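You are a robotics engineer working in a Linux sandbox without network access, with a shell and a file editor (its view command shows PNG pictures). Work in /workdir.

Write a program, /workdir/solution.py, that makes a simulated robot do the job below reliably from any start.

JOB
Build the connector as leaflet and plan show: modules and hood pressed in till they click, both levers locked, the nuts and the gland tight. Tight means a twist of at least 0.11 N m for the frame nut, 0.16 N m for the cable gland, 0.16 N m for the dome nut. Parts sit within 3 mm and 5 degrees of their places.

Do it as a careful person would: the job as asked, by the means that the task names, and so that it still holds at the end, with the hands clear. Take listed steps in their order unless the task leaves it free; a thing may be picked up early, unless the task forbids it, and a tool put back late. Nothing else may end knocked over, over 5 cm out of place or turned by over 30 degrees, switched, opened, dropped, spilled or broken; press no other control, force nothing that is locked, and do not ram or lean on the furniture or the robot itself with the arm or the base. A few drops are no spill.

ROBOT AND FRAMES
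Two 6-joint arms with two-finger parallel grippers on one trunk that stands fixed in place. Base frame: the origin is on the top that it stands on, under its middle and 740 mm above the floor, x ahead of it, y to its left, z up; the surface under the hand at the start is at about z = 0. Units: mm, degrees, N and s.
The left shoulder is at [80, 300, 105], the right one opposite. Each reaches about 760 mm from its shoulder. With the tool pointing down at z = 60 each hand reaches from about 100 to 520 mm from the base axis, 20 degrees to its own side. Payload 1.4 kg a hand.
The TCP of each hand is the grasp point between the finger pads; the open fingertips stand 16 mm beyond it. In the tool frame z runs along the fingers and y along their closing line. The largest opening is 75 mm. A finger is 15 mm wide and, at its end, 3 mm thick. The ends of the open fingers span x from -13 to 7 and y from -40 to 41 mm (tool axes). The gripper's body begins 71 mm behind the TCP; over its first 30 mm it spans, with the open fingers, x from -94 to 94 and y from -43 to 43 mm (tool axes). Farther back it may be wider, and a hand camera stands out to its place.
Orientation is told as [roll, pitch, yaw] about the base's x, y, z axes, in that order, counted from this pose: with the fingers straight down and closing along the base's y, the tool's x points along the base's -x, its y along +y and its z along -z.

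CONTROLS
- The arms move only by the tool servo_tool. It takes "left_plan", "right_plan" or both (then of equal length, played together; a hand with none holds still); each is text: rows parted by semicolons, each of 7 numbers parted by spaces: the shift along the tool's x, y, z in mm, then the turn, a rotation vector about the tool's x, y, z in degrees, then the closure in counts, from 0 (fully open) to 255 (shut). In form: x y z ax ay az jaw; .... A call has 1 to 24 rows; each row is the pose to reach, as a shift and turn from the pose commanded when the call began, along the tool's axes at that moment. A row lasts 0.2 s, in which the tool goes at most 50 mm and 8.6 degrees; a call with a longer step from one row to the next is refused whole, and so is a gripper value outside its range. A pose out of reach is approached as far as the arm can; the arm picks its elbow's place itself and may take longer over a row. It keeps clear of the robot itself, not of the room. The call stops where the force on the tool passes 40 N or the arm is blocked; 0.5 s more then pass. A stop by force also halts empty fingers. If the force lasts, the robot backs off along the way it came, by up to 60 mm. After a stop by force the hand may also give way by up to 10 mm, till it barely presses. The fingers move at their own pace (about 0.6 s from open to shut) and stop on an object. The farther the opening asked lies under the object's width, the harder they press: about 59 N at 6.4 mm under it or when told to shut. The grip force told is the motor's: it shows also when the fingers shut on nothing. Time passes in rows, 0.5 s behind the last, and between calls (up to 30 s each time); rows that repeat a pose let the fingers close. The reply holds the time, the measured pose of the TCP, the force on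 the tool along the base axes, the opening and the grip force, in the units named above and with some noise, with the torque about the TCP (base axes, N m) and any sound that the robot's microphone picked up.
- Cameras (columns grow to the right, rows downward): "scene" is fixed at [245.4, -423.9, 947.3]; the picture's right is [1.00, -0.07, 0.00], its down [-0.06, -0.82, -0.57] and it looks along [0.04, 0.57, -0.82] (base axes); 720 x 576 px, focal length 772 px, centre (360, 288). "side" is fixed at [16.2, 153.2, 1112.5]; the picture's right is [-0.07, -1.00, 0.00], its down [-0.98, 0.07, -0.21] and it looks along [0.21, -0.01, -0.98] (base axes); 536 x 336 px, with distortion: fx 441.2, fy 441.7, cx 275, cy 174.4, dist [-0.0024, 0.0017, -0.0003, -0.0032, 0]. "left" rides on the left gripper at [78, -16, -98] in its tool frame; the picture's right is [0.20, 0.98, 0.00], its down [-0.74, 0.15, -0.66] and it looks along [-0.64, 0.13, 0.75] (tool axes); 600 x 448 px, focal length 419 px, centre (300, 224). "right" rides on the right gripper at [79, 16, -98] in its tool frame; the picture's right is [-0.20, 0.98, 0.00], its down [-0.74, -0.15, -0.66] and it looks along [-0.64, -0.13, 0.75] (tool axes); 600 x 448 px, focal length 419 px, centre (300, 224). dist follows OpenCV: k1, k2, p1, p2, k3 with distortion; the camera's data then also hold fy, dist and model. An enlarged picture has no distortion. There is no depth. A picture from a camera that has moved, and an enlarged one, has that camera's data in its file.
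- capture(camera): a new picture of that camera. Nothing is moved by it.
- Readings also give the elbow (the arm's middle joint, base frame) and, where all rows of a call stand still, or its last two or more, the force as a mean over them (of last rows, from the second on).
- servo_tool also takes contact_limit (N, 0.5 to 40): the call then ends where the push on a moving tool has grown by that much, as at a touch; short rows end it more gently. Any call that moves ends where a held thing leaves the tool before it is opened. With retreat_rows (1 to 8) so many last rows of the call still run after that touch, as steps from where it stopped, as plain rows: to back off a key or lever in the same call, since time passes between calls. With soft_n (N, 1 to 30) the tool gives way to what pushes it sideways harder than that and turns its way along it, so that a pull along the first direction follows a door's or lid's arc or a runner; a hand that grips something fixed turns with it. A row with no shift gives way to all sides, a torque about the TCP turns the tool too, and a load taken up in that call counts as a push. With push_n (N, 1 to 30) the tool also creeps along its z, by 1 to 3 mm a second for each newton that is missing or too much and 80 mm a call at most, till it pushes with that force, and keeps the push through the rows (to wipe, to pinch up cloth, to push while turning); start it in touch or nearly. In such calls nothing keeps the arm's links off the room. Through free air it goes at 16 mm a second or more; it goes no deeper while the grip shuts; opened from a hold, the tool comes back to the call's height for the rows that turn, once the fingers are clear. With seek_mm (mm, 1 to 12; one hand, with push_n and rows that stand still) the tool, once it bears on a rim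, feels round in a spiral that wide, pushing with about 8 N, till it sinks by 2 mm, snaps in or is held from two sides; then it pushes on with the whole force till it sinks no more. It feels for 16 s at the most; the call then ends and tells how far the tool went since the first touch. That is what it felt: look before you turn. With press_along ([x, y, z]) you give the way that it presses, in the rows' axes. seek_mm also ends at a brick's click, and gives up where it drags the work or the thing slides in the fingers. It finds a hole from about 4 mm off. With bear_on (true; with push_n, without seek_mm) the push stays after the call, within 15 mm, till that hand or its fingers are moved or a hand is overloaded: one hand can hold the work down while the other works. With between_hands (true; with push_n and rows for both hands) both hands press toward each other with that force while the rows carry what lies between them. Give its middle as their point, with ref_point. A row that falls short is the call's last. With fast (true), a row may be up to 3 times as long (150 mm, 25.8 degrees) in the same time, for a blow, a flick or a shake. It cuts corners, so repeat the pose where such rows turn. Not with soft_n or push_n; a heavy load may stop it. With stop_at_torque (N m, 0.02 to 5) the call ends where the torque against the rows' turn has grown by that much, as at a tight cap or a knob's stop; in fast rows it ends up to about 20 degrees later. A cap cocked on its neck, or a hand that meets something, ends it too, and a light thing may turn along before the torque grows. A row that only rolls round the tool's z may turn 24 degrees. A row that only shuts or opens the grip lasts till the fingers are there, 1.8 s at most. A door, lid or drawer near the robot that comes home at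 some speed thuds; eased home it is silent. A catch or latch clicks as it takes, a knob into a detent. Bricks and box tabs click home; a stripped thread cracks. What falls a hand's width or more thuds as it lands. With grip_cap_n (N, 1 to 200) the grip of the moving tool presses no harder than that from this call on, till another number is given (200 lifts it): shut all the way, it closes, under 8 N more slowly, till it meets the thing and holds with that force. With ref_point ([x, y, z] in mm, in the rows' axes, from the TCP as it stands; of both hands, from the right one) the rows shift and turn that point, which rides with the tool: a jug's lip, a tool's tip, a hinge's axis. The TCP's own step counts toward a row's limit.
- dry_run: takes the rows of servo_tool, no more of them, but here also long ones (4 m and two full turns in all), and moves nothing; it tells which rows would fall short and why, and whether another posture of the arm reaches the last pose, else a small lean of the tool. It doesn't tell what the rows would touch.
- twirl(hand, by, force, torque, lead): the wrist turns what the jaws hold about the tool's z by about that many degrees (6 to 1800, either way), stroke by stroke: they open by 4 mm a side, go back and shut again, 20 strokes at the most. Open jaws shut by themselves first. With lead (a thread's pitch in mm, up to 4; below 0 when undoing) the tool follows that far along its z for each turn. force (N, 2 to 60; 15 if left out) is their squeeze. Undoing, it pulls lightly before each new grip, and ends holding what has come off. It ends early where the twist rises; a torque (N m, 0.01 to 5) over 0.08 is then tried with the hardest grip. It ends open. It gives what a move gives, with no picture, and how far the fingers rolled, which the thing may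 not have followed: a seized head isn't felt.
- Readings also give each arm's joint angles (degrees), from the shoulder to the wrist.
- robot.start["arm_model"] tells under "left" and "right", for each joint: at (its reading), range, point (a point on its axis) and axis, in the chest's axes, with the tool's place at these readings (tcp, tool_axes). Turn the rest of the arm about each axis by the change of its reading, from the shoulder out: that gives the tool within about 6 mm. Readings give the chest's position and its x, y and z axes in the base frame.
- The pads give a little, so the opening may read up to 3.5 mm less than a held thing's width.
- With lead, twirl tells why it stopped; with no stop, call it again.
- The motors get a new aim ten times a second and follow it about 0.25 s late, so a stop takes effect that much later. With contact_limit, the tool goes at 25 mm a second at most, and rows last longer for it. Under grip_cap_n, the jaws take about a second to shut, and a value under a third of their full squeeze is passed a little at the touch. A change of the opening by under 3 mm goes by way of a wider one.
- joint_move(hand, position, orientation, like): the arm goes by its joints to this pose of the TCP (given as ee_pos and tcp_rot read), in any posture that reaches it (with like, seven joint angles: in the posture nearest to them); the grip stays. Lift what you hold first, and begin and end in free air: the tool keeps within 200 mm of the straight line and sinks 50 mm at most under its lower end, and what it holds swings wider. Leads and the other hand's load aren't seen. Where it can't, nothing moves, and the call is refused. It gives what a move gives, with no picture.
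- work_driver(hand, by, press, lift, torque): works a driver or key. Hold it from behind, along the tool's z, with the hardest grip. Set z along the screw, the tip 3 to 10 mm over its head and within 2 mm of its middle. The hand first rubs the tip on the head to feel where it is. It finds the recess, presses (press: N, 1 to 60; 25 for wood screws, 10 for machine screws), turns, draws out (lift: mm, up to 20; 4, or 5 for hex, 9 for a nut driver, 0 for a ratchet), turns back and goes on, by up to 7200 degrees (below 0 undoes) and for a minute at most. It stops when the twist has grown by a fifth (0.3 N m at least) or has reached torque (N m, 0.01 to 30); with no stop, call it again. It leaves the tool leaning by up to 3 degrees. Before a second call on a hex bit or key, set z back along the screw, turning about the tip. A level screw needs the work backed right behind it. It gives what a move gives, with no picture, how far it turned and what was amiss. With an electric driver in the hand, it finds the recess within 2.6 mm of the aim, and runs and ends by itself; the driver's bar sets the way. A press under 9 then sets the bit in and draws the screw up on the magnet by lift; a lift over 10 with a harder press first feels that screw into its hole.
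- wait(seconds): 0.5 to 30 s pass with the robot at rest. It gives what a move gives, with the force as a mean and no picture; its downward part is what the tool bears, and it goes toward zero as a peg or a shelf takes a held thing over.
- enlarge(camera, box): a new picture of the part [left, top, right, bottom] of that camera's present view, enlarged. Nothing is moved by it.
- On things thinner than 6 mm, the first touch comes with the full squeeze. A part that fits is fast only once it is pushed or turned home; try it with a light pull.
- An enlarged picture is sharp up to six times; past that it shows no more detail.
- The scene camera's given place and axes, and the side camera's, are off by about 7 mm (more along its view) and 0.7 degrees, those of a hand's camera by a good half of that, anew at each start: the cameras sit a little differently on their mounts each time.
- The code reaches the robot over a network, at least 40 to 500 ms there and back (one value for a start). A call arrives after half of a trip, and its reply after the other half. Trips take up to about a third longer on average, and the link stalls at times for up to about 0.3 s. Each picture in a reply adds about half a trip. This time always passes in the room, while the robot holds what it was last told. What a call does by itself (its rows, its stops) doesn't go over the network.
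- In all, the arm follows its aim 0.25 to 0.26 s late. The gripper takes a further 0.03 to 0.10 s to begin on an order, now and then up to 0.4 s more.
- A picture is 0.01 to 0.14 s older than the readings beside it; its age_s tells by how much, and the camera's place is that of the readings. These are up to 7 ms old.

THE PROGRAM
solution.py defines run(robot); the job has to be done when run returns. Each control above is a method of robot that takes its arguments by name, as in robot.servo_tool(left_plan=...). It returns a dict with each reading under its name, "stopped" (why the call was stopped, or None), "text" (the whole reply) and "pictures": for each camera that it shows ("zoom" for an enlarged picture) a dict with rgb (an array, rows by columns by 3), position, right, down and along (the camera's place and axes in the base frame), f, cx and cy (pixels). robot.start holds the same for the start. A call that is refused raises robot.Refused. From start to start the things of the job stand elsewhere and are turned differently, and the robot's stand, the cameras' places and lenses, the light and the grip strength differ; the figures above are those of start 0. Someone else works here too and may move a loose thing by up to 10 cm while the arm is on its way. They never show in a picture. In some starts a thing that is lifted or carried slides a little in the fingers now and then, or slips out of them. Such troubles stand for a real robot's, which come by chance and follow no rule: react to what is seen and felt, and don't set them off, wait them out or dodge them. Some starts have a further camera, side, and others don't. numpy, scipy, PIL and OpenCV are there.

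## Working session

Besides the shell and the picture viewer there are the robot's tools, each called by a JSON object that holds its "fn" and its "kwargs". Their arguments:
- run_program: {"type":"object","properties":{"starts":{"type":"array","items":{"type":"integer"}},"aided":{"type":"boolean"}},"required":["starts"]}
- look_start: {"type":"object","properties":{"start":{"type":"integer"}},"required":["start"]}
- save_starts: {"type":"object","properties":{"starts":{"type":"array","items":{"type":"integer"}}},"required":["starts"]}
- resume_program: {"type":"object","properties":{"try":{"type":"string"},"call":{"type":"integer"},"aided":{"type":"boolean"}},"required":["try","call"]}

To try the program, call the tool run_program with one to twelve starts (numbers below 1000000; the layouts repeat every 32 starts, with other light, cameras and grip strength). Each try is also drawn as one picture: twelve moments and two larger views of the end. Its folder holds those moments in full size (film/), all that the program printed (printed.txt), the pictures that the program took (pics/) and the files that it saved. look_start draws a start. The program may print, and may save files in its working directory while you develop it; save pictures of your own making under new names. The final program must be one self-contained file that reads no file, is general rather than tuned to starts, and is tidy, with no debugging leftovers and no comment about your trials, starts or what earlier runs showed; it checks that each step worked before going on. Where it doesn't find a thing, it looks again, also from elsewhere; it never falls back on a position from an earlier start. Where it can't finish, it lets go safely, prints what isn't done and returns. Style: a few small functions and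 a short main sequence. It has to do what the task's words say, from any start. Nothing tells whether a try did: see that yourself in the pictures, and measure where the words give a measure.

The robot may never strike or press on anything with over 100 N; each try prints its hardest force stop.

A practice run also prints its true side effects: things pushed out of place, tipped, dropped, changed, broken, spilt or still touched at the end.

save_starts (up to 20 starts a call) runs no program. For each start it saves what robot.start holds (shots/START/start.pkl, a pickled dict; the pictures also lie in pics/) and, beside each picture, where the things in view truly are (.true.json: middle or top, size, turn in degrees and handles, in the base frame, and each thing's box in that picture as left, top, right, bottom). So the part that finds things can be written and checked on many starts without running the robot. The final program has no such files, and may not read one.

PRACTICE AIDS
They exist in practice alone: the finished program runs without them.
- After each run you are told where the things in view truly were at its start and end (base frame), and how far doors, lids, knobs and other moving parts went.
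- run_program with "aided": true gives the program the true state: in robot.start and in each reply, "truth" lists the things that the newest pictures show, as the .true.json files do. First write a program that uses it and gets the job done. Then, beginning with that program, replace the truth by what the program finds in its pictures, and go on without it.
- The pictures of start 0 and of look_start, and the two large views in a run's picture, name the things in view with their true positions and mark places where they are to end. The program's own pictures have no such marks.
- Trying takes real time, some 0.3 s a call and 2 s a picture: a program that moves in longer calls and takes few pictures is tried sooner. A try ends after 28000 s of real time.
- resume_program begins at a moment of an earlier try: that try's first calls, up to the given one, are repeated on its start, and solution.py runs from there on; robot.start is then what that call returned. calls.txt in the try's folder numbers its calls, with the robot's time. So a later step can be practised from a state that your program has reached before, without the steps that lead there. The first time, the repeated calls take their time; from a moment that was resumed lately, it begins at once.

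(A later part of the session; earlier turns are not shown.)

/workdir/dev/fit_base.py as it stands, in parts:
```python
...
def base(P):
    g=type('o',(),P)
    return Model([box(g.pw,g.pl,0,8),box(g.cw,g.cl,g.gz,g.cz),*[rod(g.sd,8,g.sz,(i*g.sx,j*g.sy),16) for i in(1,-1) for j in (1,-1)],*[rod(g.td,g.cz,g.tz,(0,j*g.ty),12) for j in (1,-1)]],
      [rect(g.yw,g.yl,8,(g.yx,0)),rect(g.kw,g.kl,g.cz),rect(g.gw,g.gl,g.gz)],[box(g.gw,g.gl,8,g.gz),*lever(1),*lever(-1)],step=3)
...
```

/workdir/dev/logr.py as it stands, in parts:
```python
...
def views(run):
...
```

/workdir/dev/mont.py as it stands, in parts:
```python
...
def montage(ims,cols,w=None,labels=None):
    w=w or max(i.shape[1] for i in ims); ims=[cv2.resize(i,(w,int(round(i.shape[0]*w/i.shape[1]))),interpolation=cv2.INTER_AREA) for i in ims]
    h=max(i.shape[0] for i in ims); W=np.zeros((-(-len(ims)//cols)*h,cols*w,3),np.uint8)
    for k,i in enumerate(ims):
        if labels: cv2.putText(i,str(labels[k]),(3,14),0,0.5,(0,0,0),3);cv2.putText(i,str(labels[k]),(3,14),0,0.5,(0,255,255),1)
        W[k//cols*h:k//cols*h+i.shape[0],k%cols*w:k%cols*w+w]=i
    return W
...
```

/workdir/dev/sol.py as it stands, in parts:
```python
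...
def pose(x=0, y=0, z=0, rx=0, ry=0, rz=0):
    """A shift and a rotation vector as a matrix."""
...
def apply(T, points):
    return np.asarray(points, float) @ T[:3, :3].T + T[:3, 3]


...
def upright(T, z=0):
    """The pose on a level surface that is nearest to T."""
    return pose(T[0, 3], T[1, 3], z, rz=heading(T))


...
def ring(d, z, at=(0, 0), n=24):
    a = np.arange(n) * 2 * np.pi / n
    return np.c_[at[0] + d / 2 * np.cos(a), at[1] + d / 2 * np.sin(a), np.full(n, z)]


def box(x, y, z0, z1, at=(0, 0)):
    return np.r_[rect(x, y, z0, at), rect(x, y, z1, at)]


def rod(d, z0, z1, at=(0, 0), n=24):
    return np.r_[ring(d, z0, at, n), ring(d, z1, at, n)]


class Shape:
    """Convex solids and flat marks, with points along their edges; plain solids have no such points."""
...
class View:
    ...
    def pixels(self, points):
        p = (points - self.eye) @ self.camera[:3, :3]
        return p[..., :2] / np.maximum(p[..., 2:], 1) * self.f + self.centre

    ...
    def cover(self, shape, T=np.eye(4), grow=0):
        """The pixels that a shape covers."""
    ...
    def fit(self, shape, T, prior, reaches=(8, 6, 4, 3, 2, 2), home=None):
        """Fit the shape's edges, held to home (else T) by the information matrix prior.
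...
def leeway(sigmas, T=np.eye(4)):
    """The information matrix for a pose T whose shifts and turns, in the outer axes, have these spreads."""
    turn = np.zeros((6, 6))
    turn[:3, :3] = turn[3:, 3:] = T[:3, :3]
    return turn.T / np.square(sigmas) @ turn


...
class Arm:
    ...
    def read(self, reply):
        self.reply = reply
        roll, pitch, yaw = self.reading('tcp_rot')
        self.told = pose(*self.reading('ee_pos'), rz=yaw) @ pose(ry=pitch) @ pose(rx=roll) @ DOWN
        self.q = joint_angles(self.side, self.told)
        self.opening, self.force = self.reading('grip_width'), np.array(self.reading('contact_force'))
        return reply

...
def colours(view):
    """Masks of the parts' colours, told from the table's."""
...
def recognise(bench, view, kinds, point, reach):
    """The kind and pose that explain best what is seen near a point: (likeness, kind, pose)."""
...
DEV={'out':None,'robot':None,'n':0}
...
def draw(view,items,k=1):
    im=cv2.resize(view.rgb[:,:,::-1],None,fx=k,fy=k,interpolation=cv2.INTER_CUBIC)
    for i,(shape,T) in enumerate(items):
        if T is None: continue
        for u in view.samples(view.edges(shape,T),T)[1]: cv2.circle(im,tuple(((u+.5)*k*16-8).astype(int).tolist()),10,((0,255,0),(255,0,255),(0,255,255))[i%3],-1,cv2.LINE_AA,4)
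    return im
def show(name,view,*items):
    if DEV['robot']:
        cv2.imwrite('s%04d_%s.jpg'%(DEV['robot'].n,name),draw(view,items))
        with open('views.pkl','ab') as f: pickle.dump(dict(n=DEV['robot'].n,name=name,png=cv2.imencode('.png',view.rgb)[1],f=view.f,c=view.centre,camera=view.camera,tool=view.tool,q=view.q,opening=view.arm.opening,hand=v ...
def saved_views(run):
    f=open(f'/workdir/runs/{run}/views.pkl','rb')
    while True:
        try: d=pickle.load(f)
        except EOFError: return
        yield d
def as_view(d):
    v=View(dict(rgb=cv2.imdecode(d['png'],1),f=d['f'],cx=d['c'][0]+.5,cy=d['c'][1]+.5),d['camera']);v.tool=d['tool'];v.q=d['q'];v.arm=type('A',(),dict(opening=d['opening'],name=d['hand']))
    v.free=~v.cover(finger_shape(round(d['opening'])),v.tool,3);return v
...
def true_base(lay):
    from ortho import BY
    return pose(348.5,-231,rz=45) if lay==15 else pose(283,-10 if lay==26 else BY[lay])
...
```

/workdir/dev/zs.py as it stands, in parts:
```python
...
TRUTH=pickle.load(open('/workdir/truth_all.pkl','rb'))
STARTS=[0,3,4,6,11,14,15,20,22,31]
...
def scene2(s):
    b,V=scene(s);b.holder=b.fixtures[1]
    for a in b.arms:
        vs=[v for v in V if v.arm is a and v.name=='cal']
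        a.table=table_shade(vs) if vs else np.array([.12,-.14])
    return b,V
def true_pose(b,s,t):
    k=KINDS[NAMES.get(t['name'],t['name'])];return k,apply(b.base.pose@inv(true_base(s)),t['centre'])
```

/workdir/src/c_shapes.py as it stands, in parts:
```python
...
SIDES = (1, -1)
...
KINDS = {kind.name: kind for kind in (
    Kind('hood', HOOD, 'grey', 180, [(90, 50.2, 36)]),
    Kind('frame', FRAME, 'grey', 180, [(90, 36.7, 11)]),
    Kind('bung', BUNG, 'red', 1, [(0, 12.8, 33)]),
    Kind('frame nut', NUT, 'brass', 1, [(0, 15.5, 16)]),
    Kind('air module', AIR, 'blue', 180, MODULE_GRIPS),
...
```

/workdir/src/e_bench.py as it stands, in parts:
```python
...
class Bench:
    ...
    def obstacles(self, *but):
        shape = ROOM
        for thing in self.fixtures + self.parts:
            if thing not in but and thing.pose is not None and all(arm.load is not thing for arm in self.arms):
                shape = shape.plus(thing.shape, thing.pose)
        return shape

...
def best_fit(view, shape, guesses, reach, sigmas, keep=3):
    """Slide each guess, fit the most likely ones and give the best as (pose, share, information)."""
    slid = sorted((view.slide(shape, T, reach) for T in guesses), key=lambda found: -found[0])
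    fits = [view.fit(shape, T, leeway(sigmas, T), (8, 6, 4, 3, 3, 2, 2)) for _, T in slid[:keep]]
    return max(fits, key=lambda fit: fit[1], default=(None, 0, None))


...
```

View /workdir/pics/m.png

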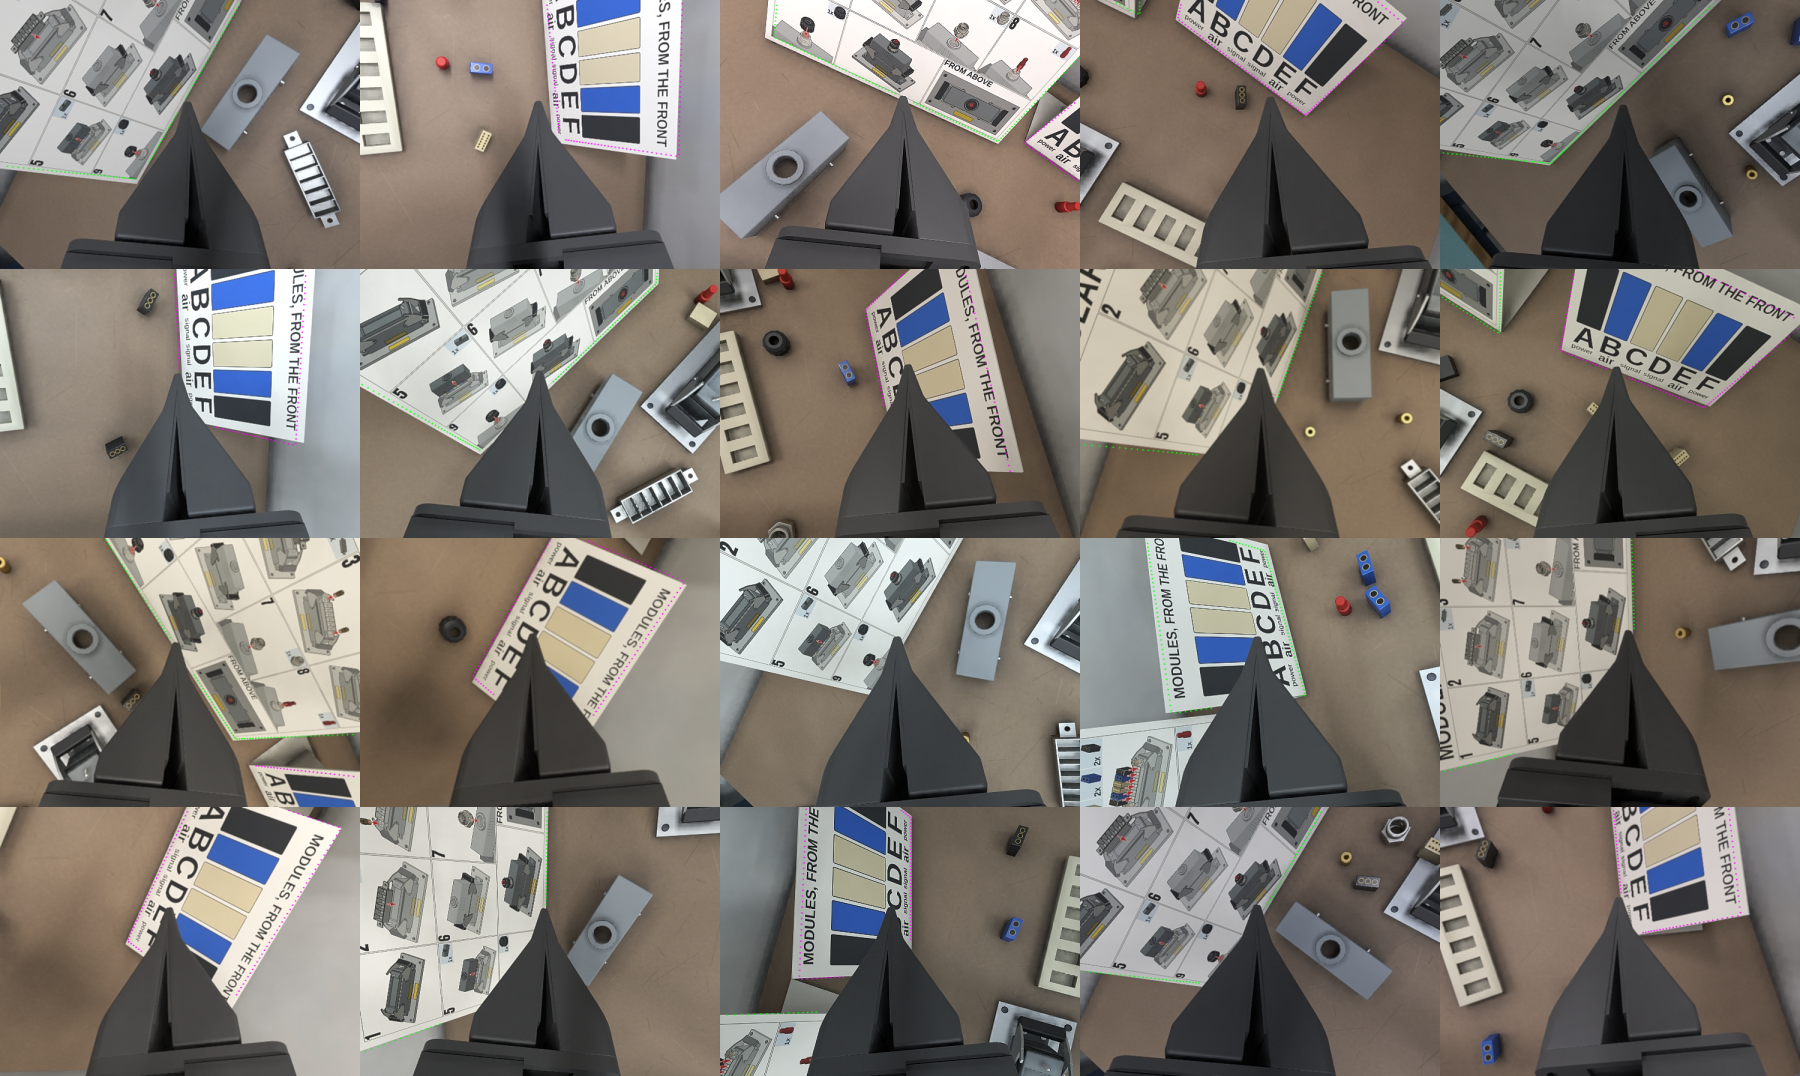

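```bash
cd /workdir && cat > dev/t_rec.py <<'E'
import sys;sys.path.insert(0,'/workdir/dev')
from zs import *
DEV['out']=open('/dev/null','w')
ims=[];lab=[];R={};rng=np.random.default_rng(0)
for s in eval(sys.argv[1]):
    b,V=scene2(s)
    for v in V:
        if not v.name.startswith('zoom'): continue
        t=TRUTH[s][int(v.name[4:])];k,c=true_pose(b,s,t)
        v.hiders=b.obstacles(b.unsurveyed)
        p=c+[*rng.normal(0,2,2),0]
        L,_,T=recognise(b,v,[k],p,9 if k.radius<50 else 20)
        rivals=[x for x in KINDS.values() if x is not k and (x.radius>50)==(k.radius>50) and colours(v)[x.colour][v.cover(k.shape,T)].mean()>.15] if T is not None else []
        L2,k2,_=recognise(b,v,rivals,p,9 if k.radius<50 else 20)
        tilt=np.degrees(np.arccos(T[2,2])) if T is not None else -1;err=norm(apply(T,k.middle)-c) if T is not None else -1
        R.setdefault(k.name,[]).append((L,L2))
        if L<.6 or L2>L-.15 or abs(tilt-t['tilt'])>6 or err>7:
            print(s,v.n,k.name,'L %.2f rival %.2f %s tilt %d/%d err %.1f'%(L,L2,k2 and k2.name,tilt,t['tilt'],err));ims.append(draw(v,[(k.shape,T)]));lab.append('%d %d'%(s,v.n))
        v.__dict__.pop('edge_maps',0)
for k,x in R.items(): print(k,len(x),np.percentile(np.array(x)[:,0],[0,10,50]),np.max(np.array(x)[:,1]).round(2))
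if ims: cv2.imwrite('pics/%s.png'%sys.argv[2],montage(ims,5,360,lab))
E
time (python3 dev/t_rec.py "STARTS[:5]" a > /tmp/a.txt & python3 dev/t_rec.py "STARTS[5:]" m; wait; cat /tmp/a.txt)
```

```text
14 71 power module L 1.42 rival 0.39 dome nut tilt 179/0 err 3.7
14 76 power module L 1.44 rival 0.42 dome nut tilt 90/0 err 4.3
14 77 signal module L 0.92 rival 0.44 frame nut tilt 0/10 err 3.7
14 79 power module L 1.11 rival 0.69 dome nut tilt 179/0 err 1.6
14 83 dome nut L 0.99 rival 0.50 power module tilt 179/0 err 6.9
14 90 air module L 1.40 rival 0.00 None tilt 179/0 err 4.1
14 93 signal module L 1.71 rival 0.58 gland tilt 0/10 err 3.9
14 95 gland L 0.72 rival 0.00 None tilt 179/0 err 2.7
14 110 air module L 1.51 rival 0.00 None tilt 179/0 err 2.8
14 121 power module L 1.22 rival 0.32 dome nut tilt 179/0 err 2.8
14 122 air module L 1.27 rival 0.21 gland tilt 179/0 err 2.6
14 123 dome nut L 0.78 rival 0.48 power module tilt 179/0 err 2.5
15 59 power module L 1.49 rival 0.40 dome nut tilt 179/0 err 2.6
15 60 power module L 1.39 rival 0.47 dome nut tilt 179/0 err 2.1
15 62 dome nut L 1.01 rival 0.50 power module tilt 179/0 err 6.2
15 79 air module L 1.30 rival 0.00 None tilt 179/0 err 2.0
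15 80 air module L 1.53 rival 0.00 None tilt 179/0 err 1.7
15 84 dome nut L 1.09 rival 0.61 power module tilt 179/0 err 4.8
15 98 power module L 0.92 rival 0.41 gland tilt 179/0 err 1.4
20 91 air module L 1.39 rival 0.00 None tilt 179/0 err 4.0
20 94 air module L 1.17 rival 0.00 None tilt 179/0 err 3.3
20 107 gland L 0.67 rival 0.00 None tilt 179/0 err 1.8
22 73 air module L 1.48 rival 0.00 None tilt 179/0 err 3.1
22 74 power module L 1.43 rival 0.51 dome nut tilt 179/0 err 2.6
22 78 power module L 1.48 rival 0.47 dome nut tilt 179/0 err 0.7
22 79 air module L 1.28 rival 0.00 None tilt 179/0 err 1.4
22 89 dome nut L 1.01 rival 0.73 power module tilt 179/0 err 3.0
22 92 power module L 1.47 rival 0.55 dome nut tilt 179/0 err 3.4
22 95 air module L 1.13 rival 0.00 None tilt 179/0 err 2.4
22 98 air module L 1.45 rival 0.00 None tilt 179/0 err 5.6
22 99 signal module L 1.41 rival 0.00 None tilt 179/0 err 3.0
22 129 power module L 1.42 rival 0.51 dome nut tilt 179/0 err 0.7
31 71 power module L 1.48 rival 0.50 dome nut tilt 179/0 err 2.0
31 77 power module L 1.59 rival 0.44 dome nut tilt 179/0 err 2.6
31 83 air module L 1.39 rival 0.00 None tilt 179/0 err 3.2
31 86 dome nut L 0.90 rival 0.60 power module tilt 179/0 err 2.4
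31 89 signal module L 1.68 rival 0.47 frame nut tilt 179/0 err 2.6
31 90 power module L 1.35 rival 0.44 dome nut tilt 179/0 err 3.3
31 97 signal module L 1.45 rival 0.00 None tilt 178/0 err 2.2
31 101 power module L 1.08 rival 0.56 dome nut tilt 179/0 err 1.2
31 121 dome nut L 0.84 rival 0.39 power module tilt 179/0 err 5.7
frame 8 [1.33 1.34 1.44] 0.54
frame nut 16 [0.67 0.72 0.87] 0.25
power module 19 [0.92 1.1  1.43] 0.75
hood 10 [1.2  1.28 1.39] 0.34
signal module 18 [0.92 1.3  1.48] 0.58
bung 8 [1.05 1.08 1.19] 0.0
dome nut 10 [0.78 0.84 0.97] 0.73
air module 14 [1.13 1.2  1.4 ] 0.21
gland 10 [0.67 0.71 1.02] 0.49
0 69 air module L 0.60 rival 0.00 None tilt 179/19 err 6.1
0 70 air module L 1.27 rival 0.00 None tilt 179/0 err 2.8
0 71 dome nut L 0.97 rival 0.52 power module tilt 179/0 err 6.1
0 77 frame nut L 0.81 rival 0.09 signal module tilt 0/0 err 9.0
0 78 frame nut L 0.53 rival 0.16 signal module tilt 0/0 err 5.5
0 81 power module L 1.52 rival 0.68 signal module tilt 179/0 err 3.5
0 85 air module L 1.43 rival 0.00 None tilt 178/0 err 4.6
0 86 power module L 0.79 rival 0.49 dome nut tilt 179/55 err 9.8
0 87 gland L 0.69 rival 0.56 power module tilt 0/0 err 3.1
0 99 power module L 1.33 rival 0.36 dome nut tilt 179/0 err 4.1
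0 100 air module L 0.64 rival 0.00 None tilt 179/19 err 5.6
0 102 power module L 1.01 rival 0.76 dome nut tilt 89/55 err 8.2
0 127 frame nut L 0.71 rival 0.00 None tilt 0/0 err 7.2
3 71 air module L 1.38 rival 0.00 None tilt 179/0 err 1.7
3 72 air module L 1.63 rival 0.00 None tilt 178/0 err 3.8
3 77 air module L 1.42 rival 0.00 None tilt 179/0 err 1.5
3 92 frame nut L 0.00 rival 0.00 None tilt -1/0 err -1.0
3 97 power module L 1.50 rival 0.59 dome nut tilt 179/0 err 1.2
3 116 air module L 1.38 rival 0.00 None tilt 179/0 err 2.0
4 78 power module L 1.46 rival 0.37 dome nut tilt 179/0 err 1.6
4 89 power module L 1.12 rival 0.75 dome nut tilt 179/0 err 2.0
4 94 power module L 1.40 rival 0.39 dome nut tilt 179/0 err 4.0
4 124 air module L 1.51 rival 0.00 None tilt 179/0 err 2.6
6 72 power module L 1.52 rival 0.39 dome nut tilt 179/0 err 2.8
6 82 air module L 1.58 rival 0.00 None tilt 179/0 err 4.1
6 83 power module L 1.36 rival 0.42 dome nut tilt 179/0 err 5.0
6 84 dome nut L 0.91 rival 0.48 power module tilt 179/0 err 3.9
6 92 power module L 1.45 rival 0.38 dome nut tilt 179/0 err 5.7
6 106 power module L 1.14 rival 0.50 gland tilt 179/0 err 1.0
6 119 air module L 1.71 rival 0.00 None tilt 179/0 err 2.0
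11 72 air module L 1.02 rival 0.40 gland tilt 179/0 err 1.7
11 79 power module L 1.55 rival 0.47 dome nut tilt 178/0 err 3.9
11 80 air module L 1.23 rival 0.00 None tilt 179/0 err 4.6
11 81 air module L 1.46 rival 0.00 None tilt 179/0 err 5.9
11 83 dome nut L 0.92 rival 0.51 power module tilt 179/0 err 8.9
11 95 power module L 1.58 rival 0.69 dome nut tilt 179/0 err 1.8
11 96 dome nut L 0.93 rival 0.46 power module tilt 179/0 err 4.8
11 99 air module L 1.38 rival 0.00 None tilt 177/0 err 3.4
bung 7 [0.96 1.03 1.3 ] 0.0
air module 17 [0.6  0.75 1.38] 0.55
dome nut 8 [0.91 0.92 0.95] 0.83
hood 8 [1.34 1.35 1.42] 0.34
frame nut 19 [0.   0.68 0.81] 0.26
power module 18 [0.79 1.09 1.45] 0.76
gland 9 [0.69 0.75 1.01] 0.56
signal module 13 [1.23 1.29 1.48] 0.5
frame 8 [1.4  1.42 1.5 ] 0.45
real	1m18.266s
user	2m22.669s
sys	0m6.390s
```

```bash
cd /workdir && cat > dev/t_look.py <<'E'
import sys;sys.path.insert(0,'/workdir/dev')
from zs import *
import glob
ims=[];lab=[];seen={}
for run in sorted(glob.glob('runs/0[123]*_start[25]/views.pkl')):
    L=open(run.replace('views.pkl','dbg.txt')).read()
    for d in saved_views(run.split('/')[1]):
        if d['name'] not in('part',): continue
        k=[k for k in KINDS.values() if '#%d part %s'%(d['n'],k.name) in L]
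        if not k or k[0].radius>50 or seen.setdefault(k[0].name,0)>=1+(k[0].name=='dome nut'): continue
        k=k[0];seen[k.name]+=1;v=as_view(d);T=d['poses'][0];c=apply(T,k.middle);u=v.pixels(c)*2;r=2*(k.radius+1)*v.f/norm(c-v.eye)
        ims.append(cv2.getRectSubPix(draw(v,[(k.shape,T)],2),(int(2*r),int(2*r)),tuple(u.tolist())));lab.append(k.name)
cv2.imwrite('pics/m.png',montage(ims,4,450,lab))
E
python3 dev/t_look.py
```

```text
(no output)
```

View /workdir/pics/m.png

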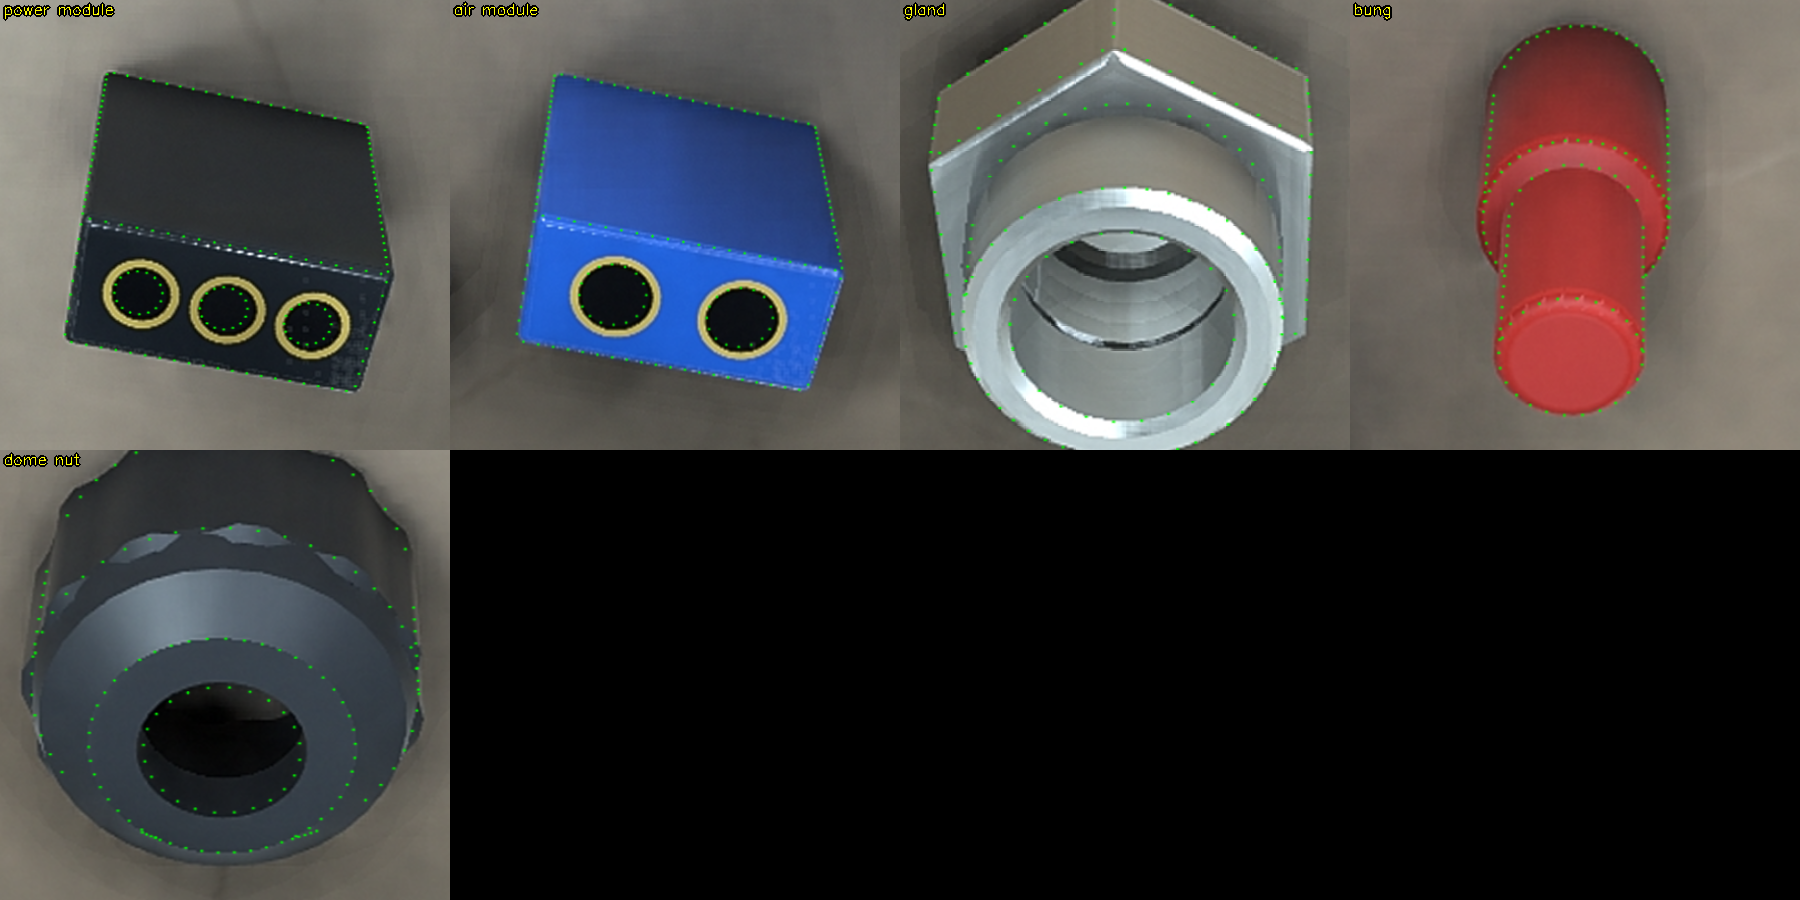

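```bash
cd /workdir && cat > dev/fitdims.py <<'E'
import sys;sys.path.insert(0,'/workdir/dev')
from zs import *
DEV['out']=open('/dev/null','w')
def mod(cs,n):
    return lambda p: Shape([box(p['w'],p['l'],0,p['h'])],[ring(p[d],p['h']+p['up'],at,n) for at in cs(p) for d in('d1','d2')],step=1.5)
M={'power module':(mod(lambda p:[(0,p['p']*j) for j in(-1,0,1)],12),dict(w=14,l=30.6,h=35.8,p=8.7,d1=6,d2=7.7,up=0)),
'air module':(mod(lambda p:[(0,p['p']*j) for j in(-1,1)],16),dict(w=14,l=30.6,h=35.8,p=6.5,d1=7.6,d2=9.3,up=0)),
'signal module':(mod(lambda p:[(p['q']*i,p['p']*(j-2.5)) for i in SIDES for j in range(6)],8),dict(w=14,l=30.6,h=35.8,p=4.35,q=3.6,d1=2.3,d2=3.8,up=0)),
'frame nut':(lambda p:Shape([rod(p['d1'],0,p['h1']),rod(p['d2'],p['h1'],p['h'])],[ring(p['d4'],p['h'],n=16)],step=1.5),dict(d1=13.8,h1=11.2,d2=15.3,h=25.6,d4=6.3)),
'dome nut':(lambda p:Shape([rod(p['d1'],0,p['h1']),np.r_[ring(p['d2'],p['h2']),ring(p['d3'],p['h'])]],[ring(p['d4'],p['h'])],[rod(p['d2']-.2,p['h1'],p['h2'])]),dict(d1=35.4,h1=14,d2=33.6,h2=17.5,d3=24.2,h=22.4,d4=15.4)),
'gland':(lambda p:Shape([rod(p['d0'],0,p['h0']),apply(pose(rz=30),rod(p['a'],p['h0'],p['h1'],n=6)),rod(p['d1'],p['h1'],p['h2'])],[ring(p['d2'],p['h']),ring(p['d3'],p['h']),ring(p['d4'],p['h2']+.01)]),dict(d0=24,h0=8,a=36.8,h1=18,d1=27,h2=30,h=31,d2=25,d3=21.5,d4=19.2)),
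'bung':(lambda p:Shape([rod(p['d1'],0,p['h1']),rod(p['d2'],p['h1'],p['h'])],step=1.5),dict(d1=17.7,h1=19.6,d2=12.8,h=39.4))}
D={n:[] for n in sys.argv[1:]}
for s in STARTS:
    b,V=scene2(s)
    for v in V:
        if not v.name.startswith('zoom'): continue
        t=TRUTH[s][int(v.name[4:])];k,c=true_pose(b,s,t)
        if k.name not in D or t['tilt']>3 or t['foot_top_z'][0]>2: continue
        T0=b.base.pose@inv(true_base(s))@pose(*t['centre'][:2],0,rz=t['yaw']);sh=M[k.name][0](M[k.name][1])
        T,share,_=best_fit(v,sh,[T0],9,(9,9,1,1,1,6));v.__dict__.pop('edge_maps',0)
        if share>.3: D[k.name].append([v,T])
def score(sh,data,keep=False):
    tot=[]
    for e in data:
        v,T=e;T,share,_=v.fit(sh,T,leeway((9,9,.5,.5,.5,9),T),(3,2,2),home=upright(T));tot.append(share)
        if keep: e[1]=T
    return np.mean(tot)
ims=[]
for n,data in D.items():
    f,p=M[n];data=data[:26];s0=score(f(p),data,True)
    for step in(.6,.3,.15):
        for key in p:
            if key=='up': continue
            ys=[score(f({**p,key:p[key]+d}),data) for d in(-step,0,step)];cv=ys[0]-2*ys[1]+ys[2]
            p[key]=round(p[key]+float(np.clip(.5*(ys[0]-ys[2])/cv,-1,1) if cv<0 else np.argmax(ys)-1)*step,2)
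        s1=score(f(p),data,True)
    zs=[v.fit(f(p),T,leeway((30,30,30,1,1,9),T),(3,3,2,2,2))[0][2,3] for v,T in data]
    print(n,len(data),round(s0,2),round(s1,2),p,'free z',np.median(zs).round(1),np.std(zs).round(1),flush=True)
    k=KINDS[n]
    for v,T in sorted(data,key=lambda e:-e[0].f/norm(e[0].eye-e[1][:3,3]))[:8:2]:
        c=apply(T,k.middle);u=v.pixels(c)*2;r=2*(k.radius+1)*v.f/norm(c-v.eye);ims.append(cv2.getRectSubPix(draw(v,[(f(p),T)],2),(int(2*r),int(2*r)),tuple(u.tolist())))
cv2.imwrite('pics/d%d.png'%len(D),montage(ims,8,225))
E
time (python3 dev/fitdims.py "power module" "air module" "signal module" > /tmp/a.txt & python3 dev/fitdims.py "frame nut" "dome nut" gland bung; wait; cat /tmp/a.txt); python3 -c "
import cv2,numpy as np;cv2.imwrite('pics/m.png',np.vstack([cv2.imread('pics/d3.png'),cv2.imread('pics/d4.png')]))"
```

```text
frame nut 26 0.38 0.6 {'d1': 13.88, 'h1': 11.68, 'd2': 16.35, 'h': 24.87, 'd4': 5.88} free z 1.2 1.7
dome nut 18 0.43 0.58 {'d1': 35.97, 'h1': 14.4, 'd2': 33.37, 'h2': 18.42, 'd3': 24.24, 'h': 21.52, 'd4': 15.2} free z -0.7 1.7
gland 19 0.5 0.61 {'d0': 23.03, 'h0': 7.42, 'a': 36.49, 'h1': 18.69, 'd1': 27.05, 'h2': 29.97, 'h': 31.15, 'd2': 25.22, 'd3': 21.08, 'd4': 19.16} free z 0.4 1.5
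bung 15 0.56 0.68 {'d1': 17.92, 'h1': 19.84, 'd2': 13.06, 'h': 38.44} free z 0.2 1.7
power module 26 0.74 0.76 {'w': 14.05, 'l': 30.44, 'h': 36.01, 'p': 8.71, 'd1': 5.98, 'd2': 7.84, 'up': 0} free z -0.3 1.5
air module 26 0.7 0.72 {'w': 14.09, 'l': 30.67, 'h': 35.55, 'p': 6.54, 'd1': 7.62, 'd2': 9.32, 'up': 0} free z 0.3 2.4
signal module 21 0.61 0.66 {'w': 14.11, 'l': 30.61, 'h': 35.87, 'p': 4.36, 'q': 3.62, 'd1': 2.3, 'd2': 4.08, 'up': 0} free z -0.2 2.0
real	0m51.794s
user	1m24.230s
sys	0m9.200s
```

View /workdir/pics/m.png

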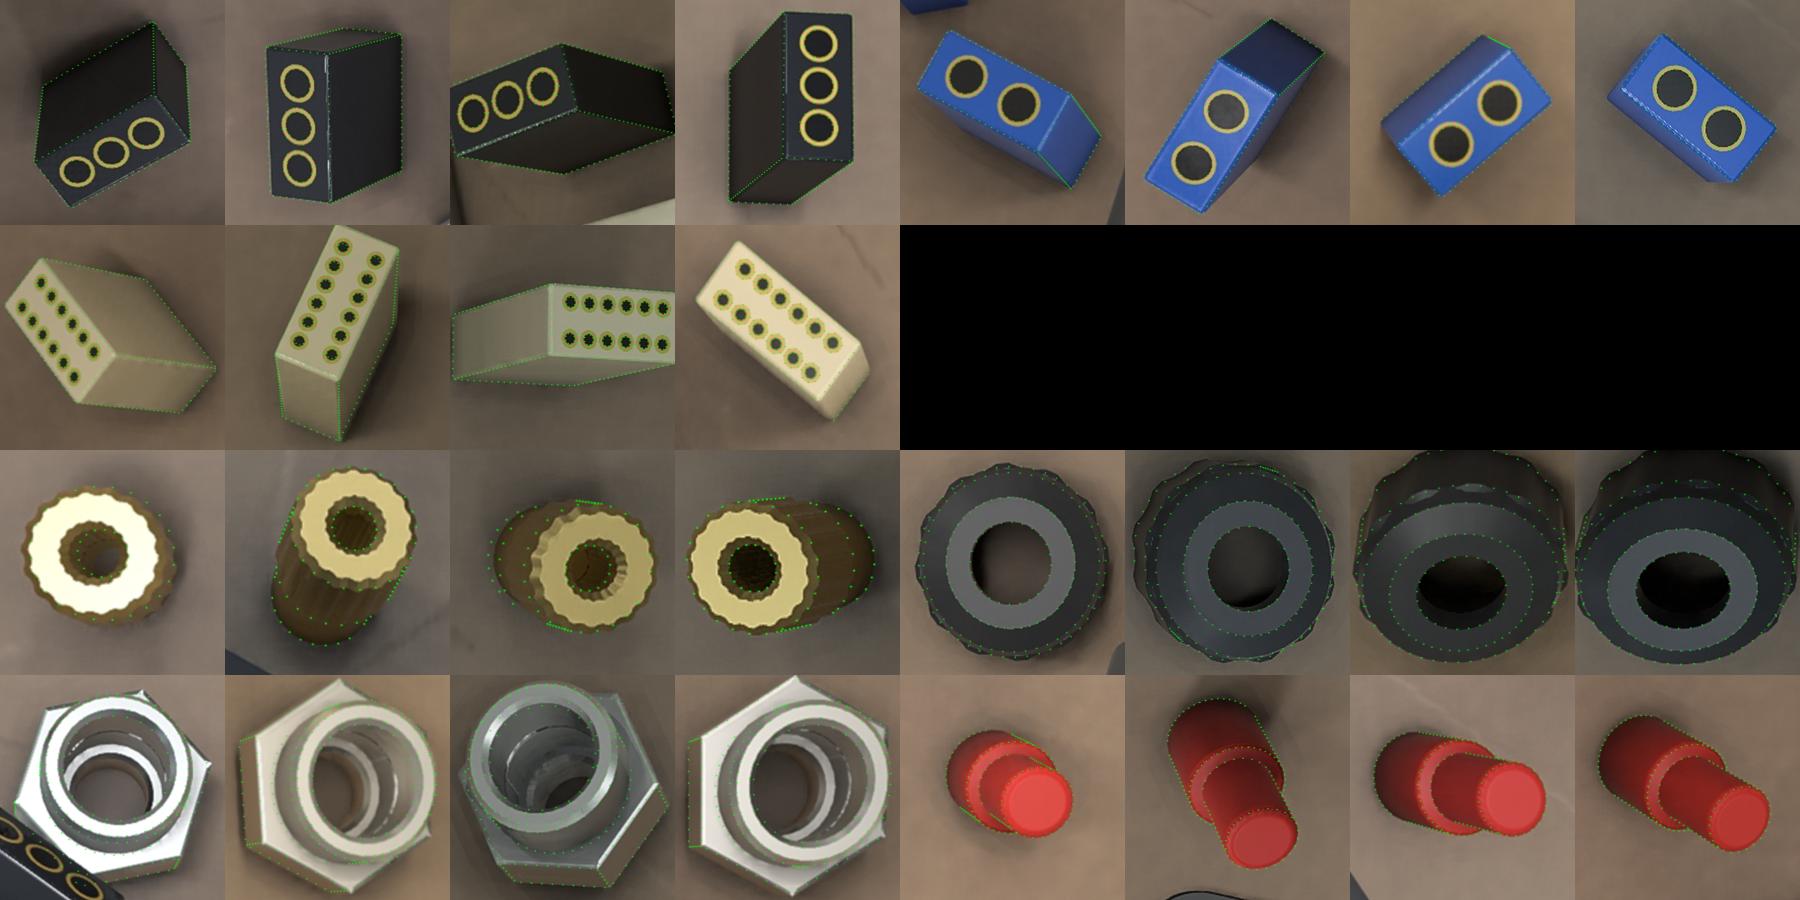

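```bash
cd /workdir && python3 - <<'E'
s=open('dev/fitdims.py').read()
a=s.index("'frame nut':(");b=s.index("'dome nut':(")
s=s[:a]+"""'frame nut':(lambda p:Shape([rod(p['d1'],p['h0'],p['h1']),rod(p['d2'],p['h1'],p['h2'])],[ring(p['d4'],p['h'],n=16),ring(p['d5'],p['h'])],step=1.5),dict(d1=13.9,h0=.5,h1=12,d2=16.1,h2=25.2,h=26,d4=7.2,d5=14.6)),
"""+s[b:]
open('dev/fitdims.py','w').write(s)
E
python3 dev/fitdims.py "frame nut"; python3 - <<'E'
import cv2
im=cv2.imread('/workdir/pics/d1.png')[:,:900];cv2.imwrite('/workdir/pics/m.png',cv2.resize(im,None,fx=1.5,fy=1.5,interpolation=cv2.INTER_CUBIC))
E
```

```text
frame nut 26 0.49 0.66 {'d1': 14.03, 'h0': 0.53, 'h1': 12.22, 'd2': 16.42, 'h2': 25.26, 'h': 26.3, 'd4': 7.87, 'd5': 14.29} free z 0.5 1.5
```

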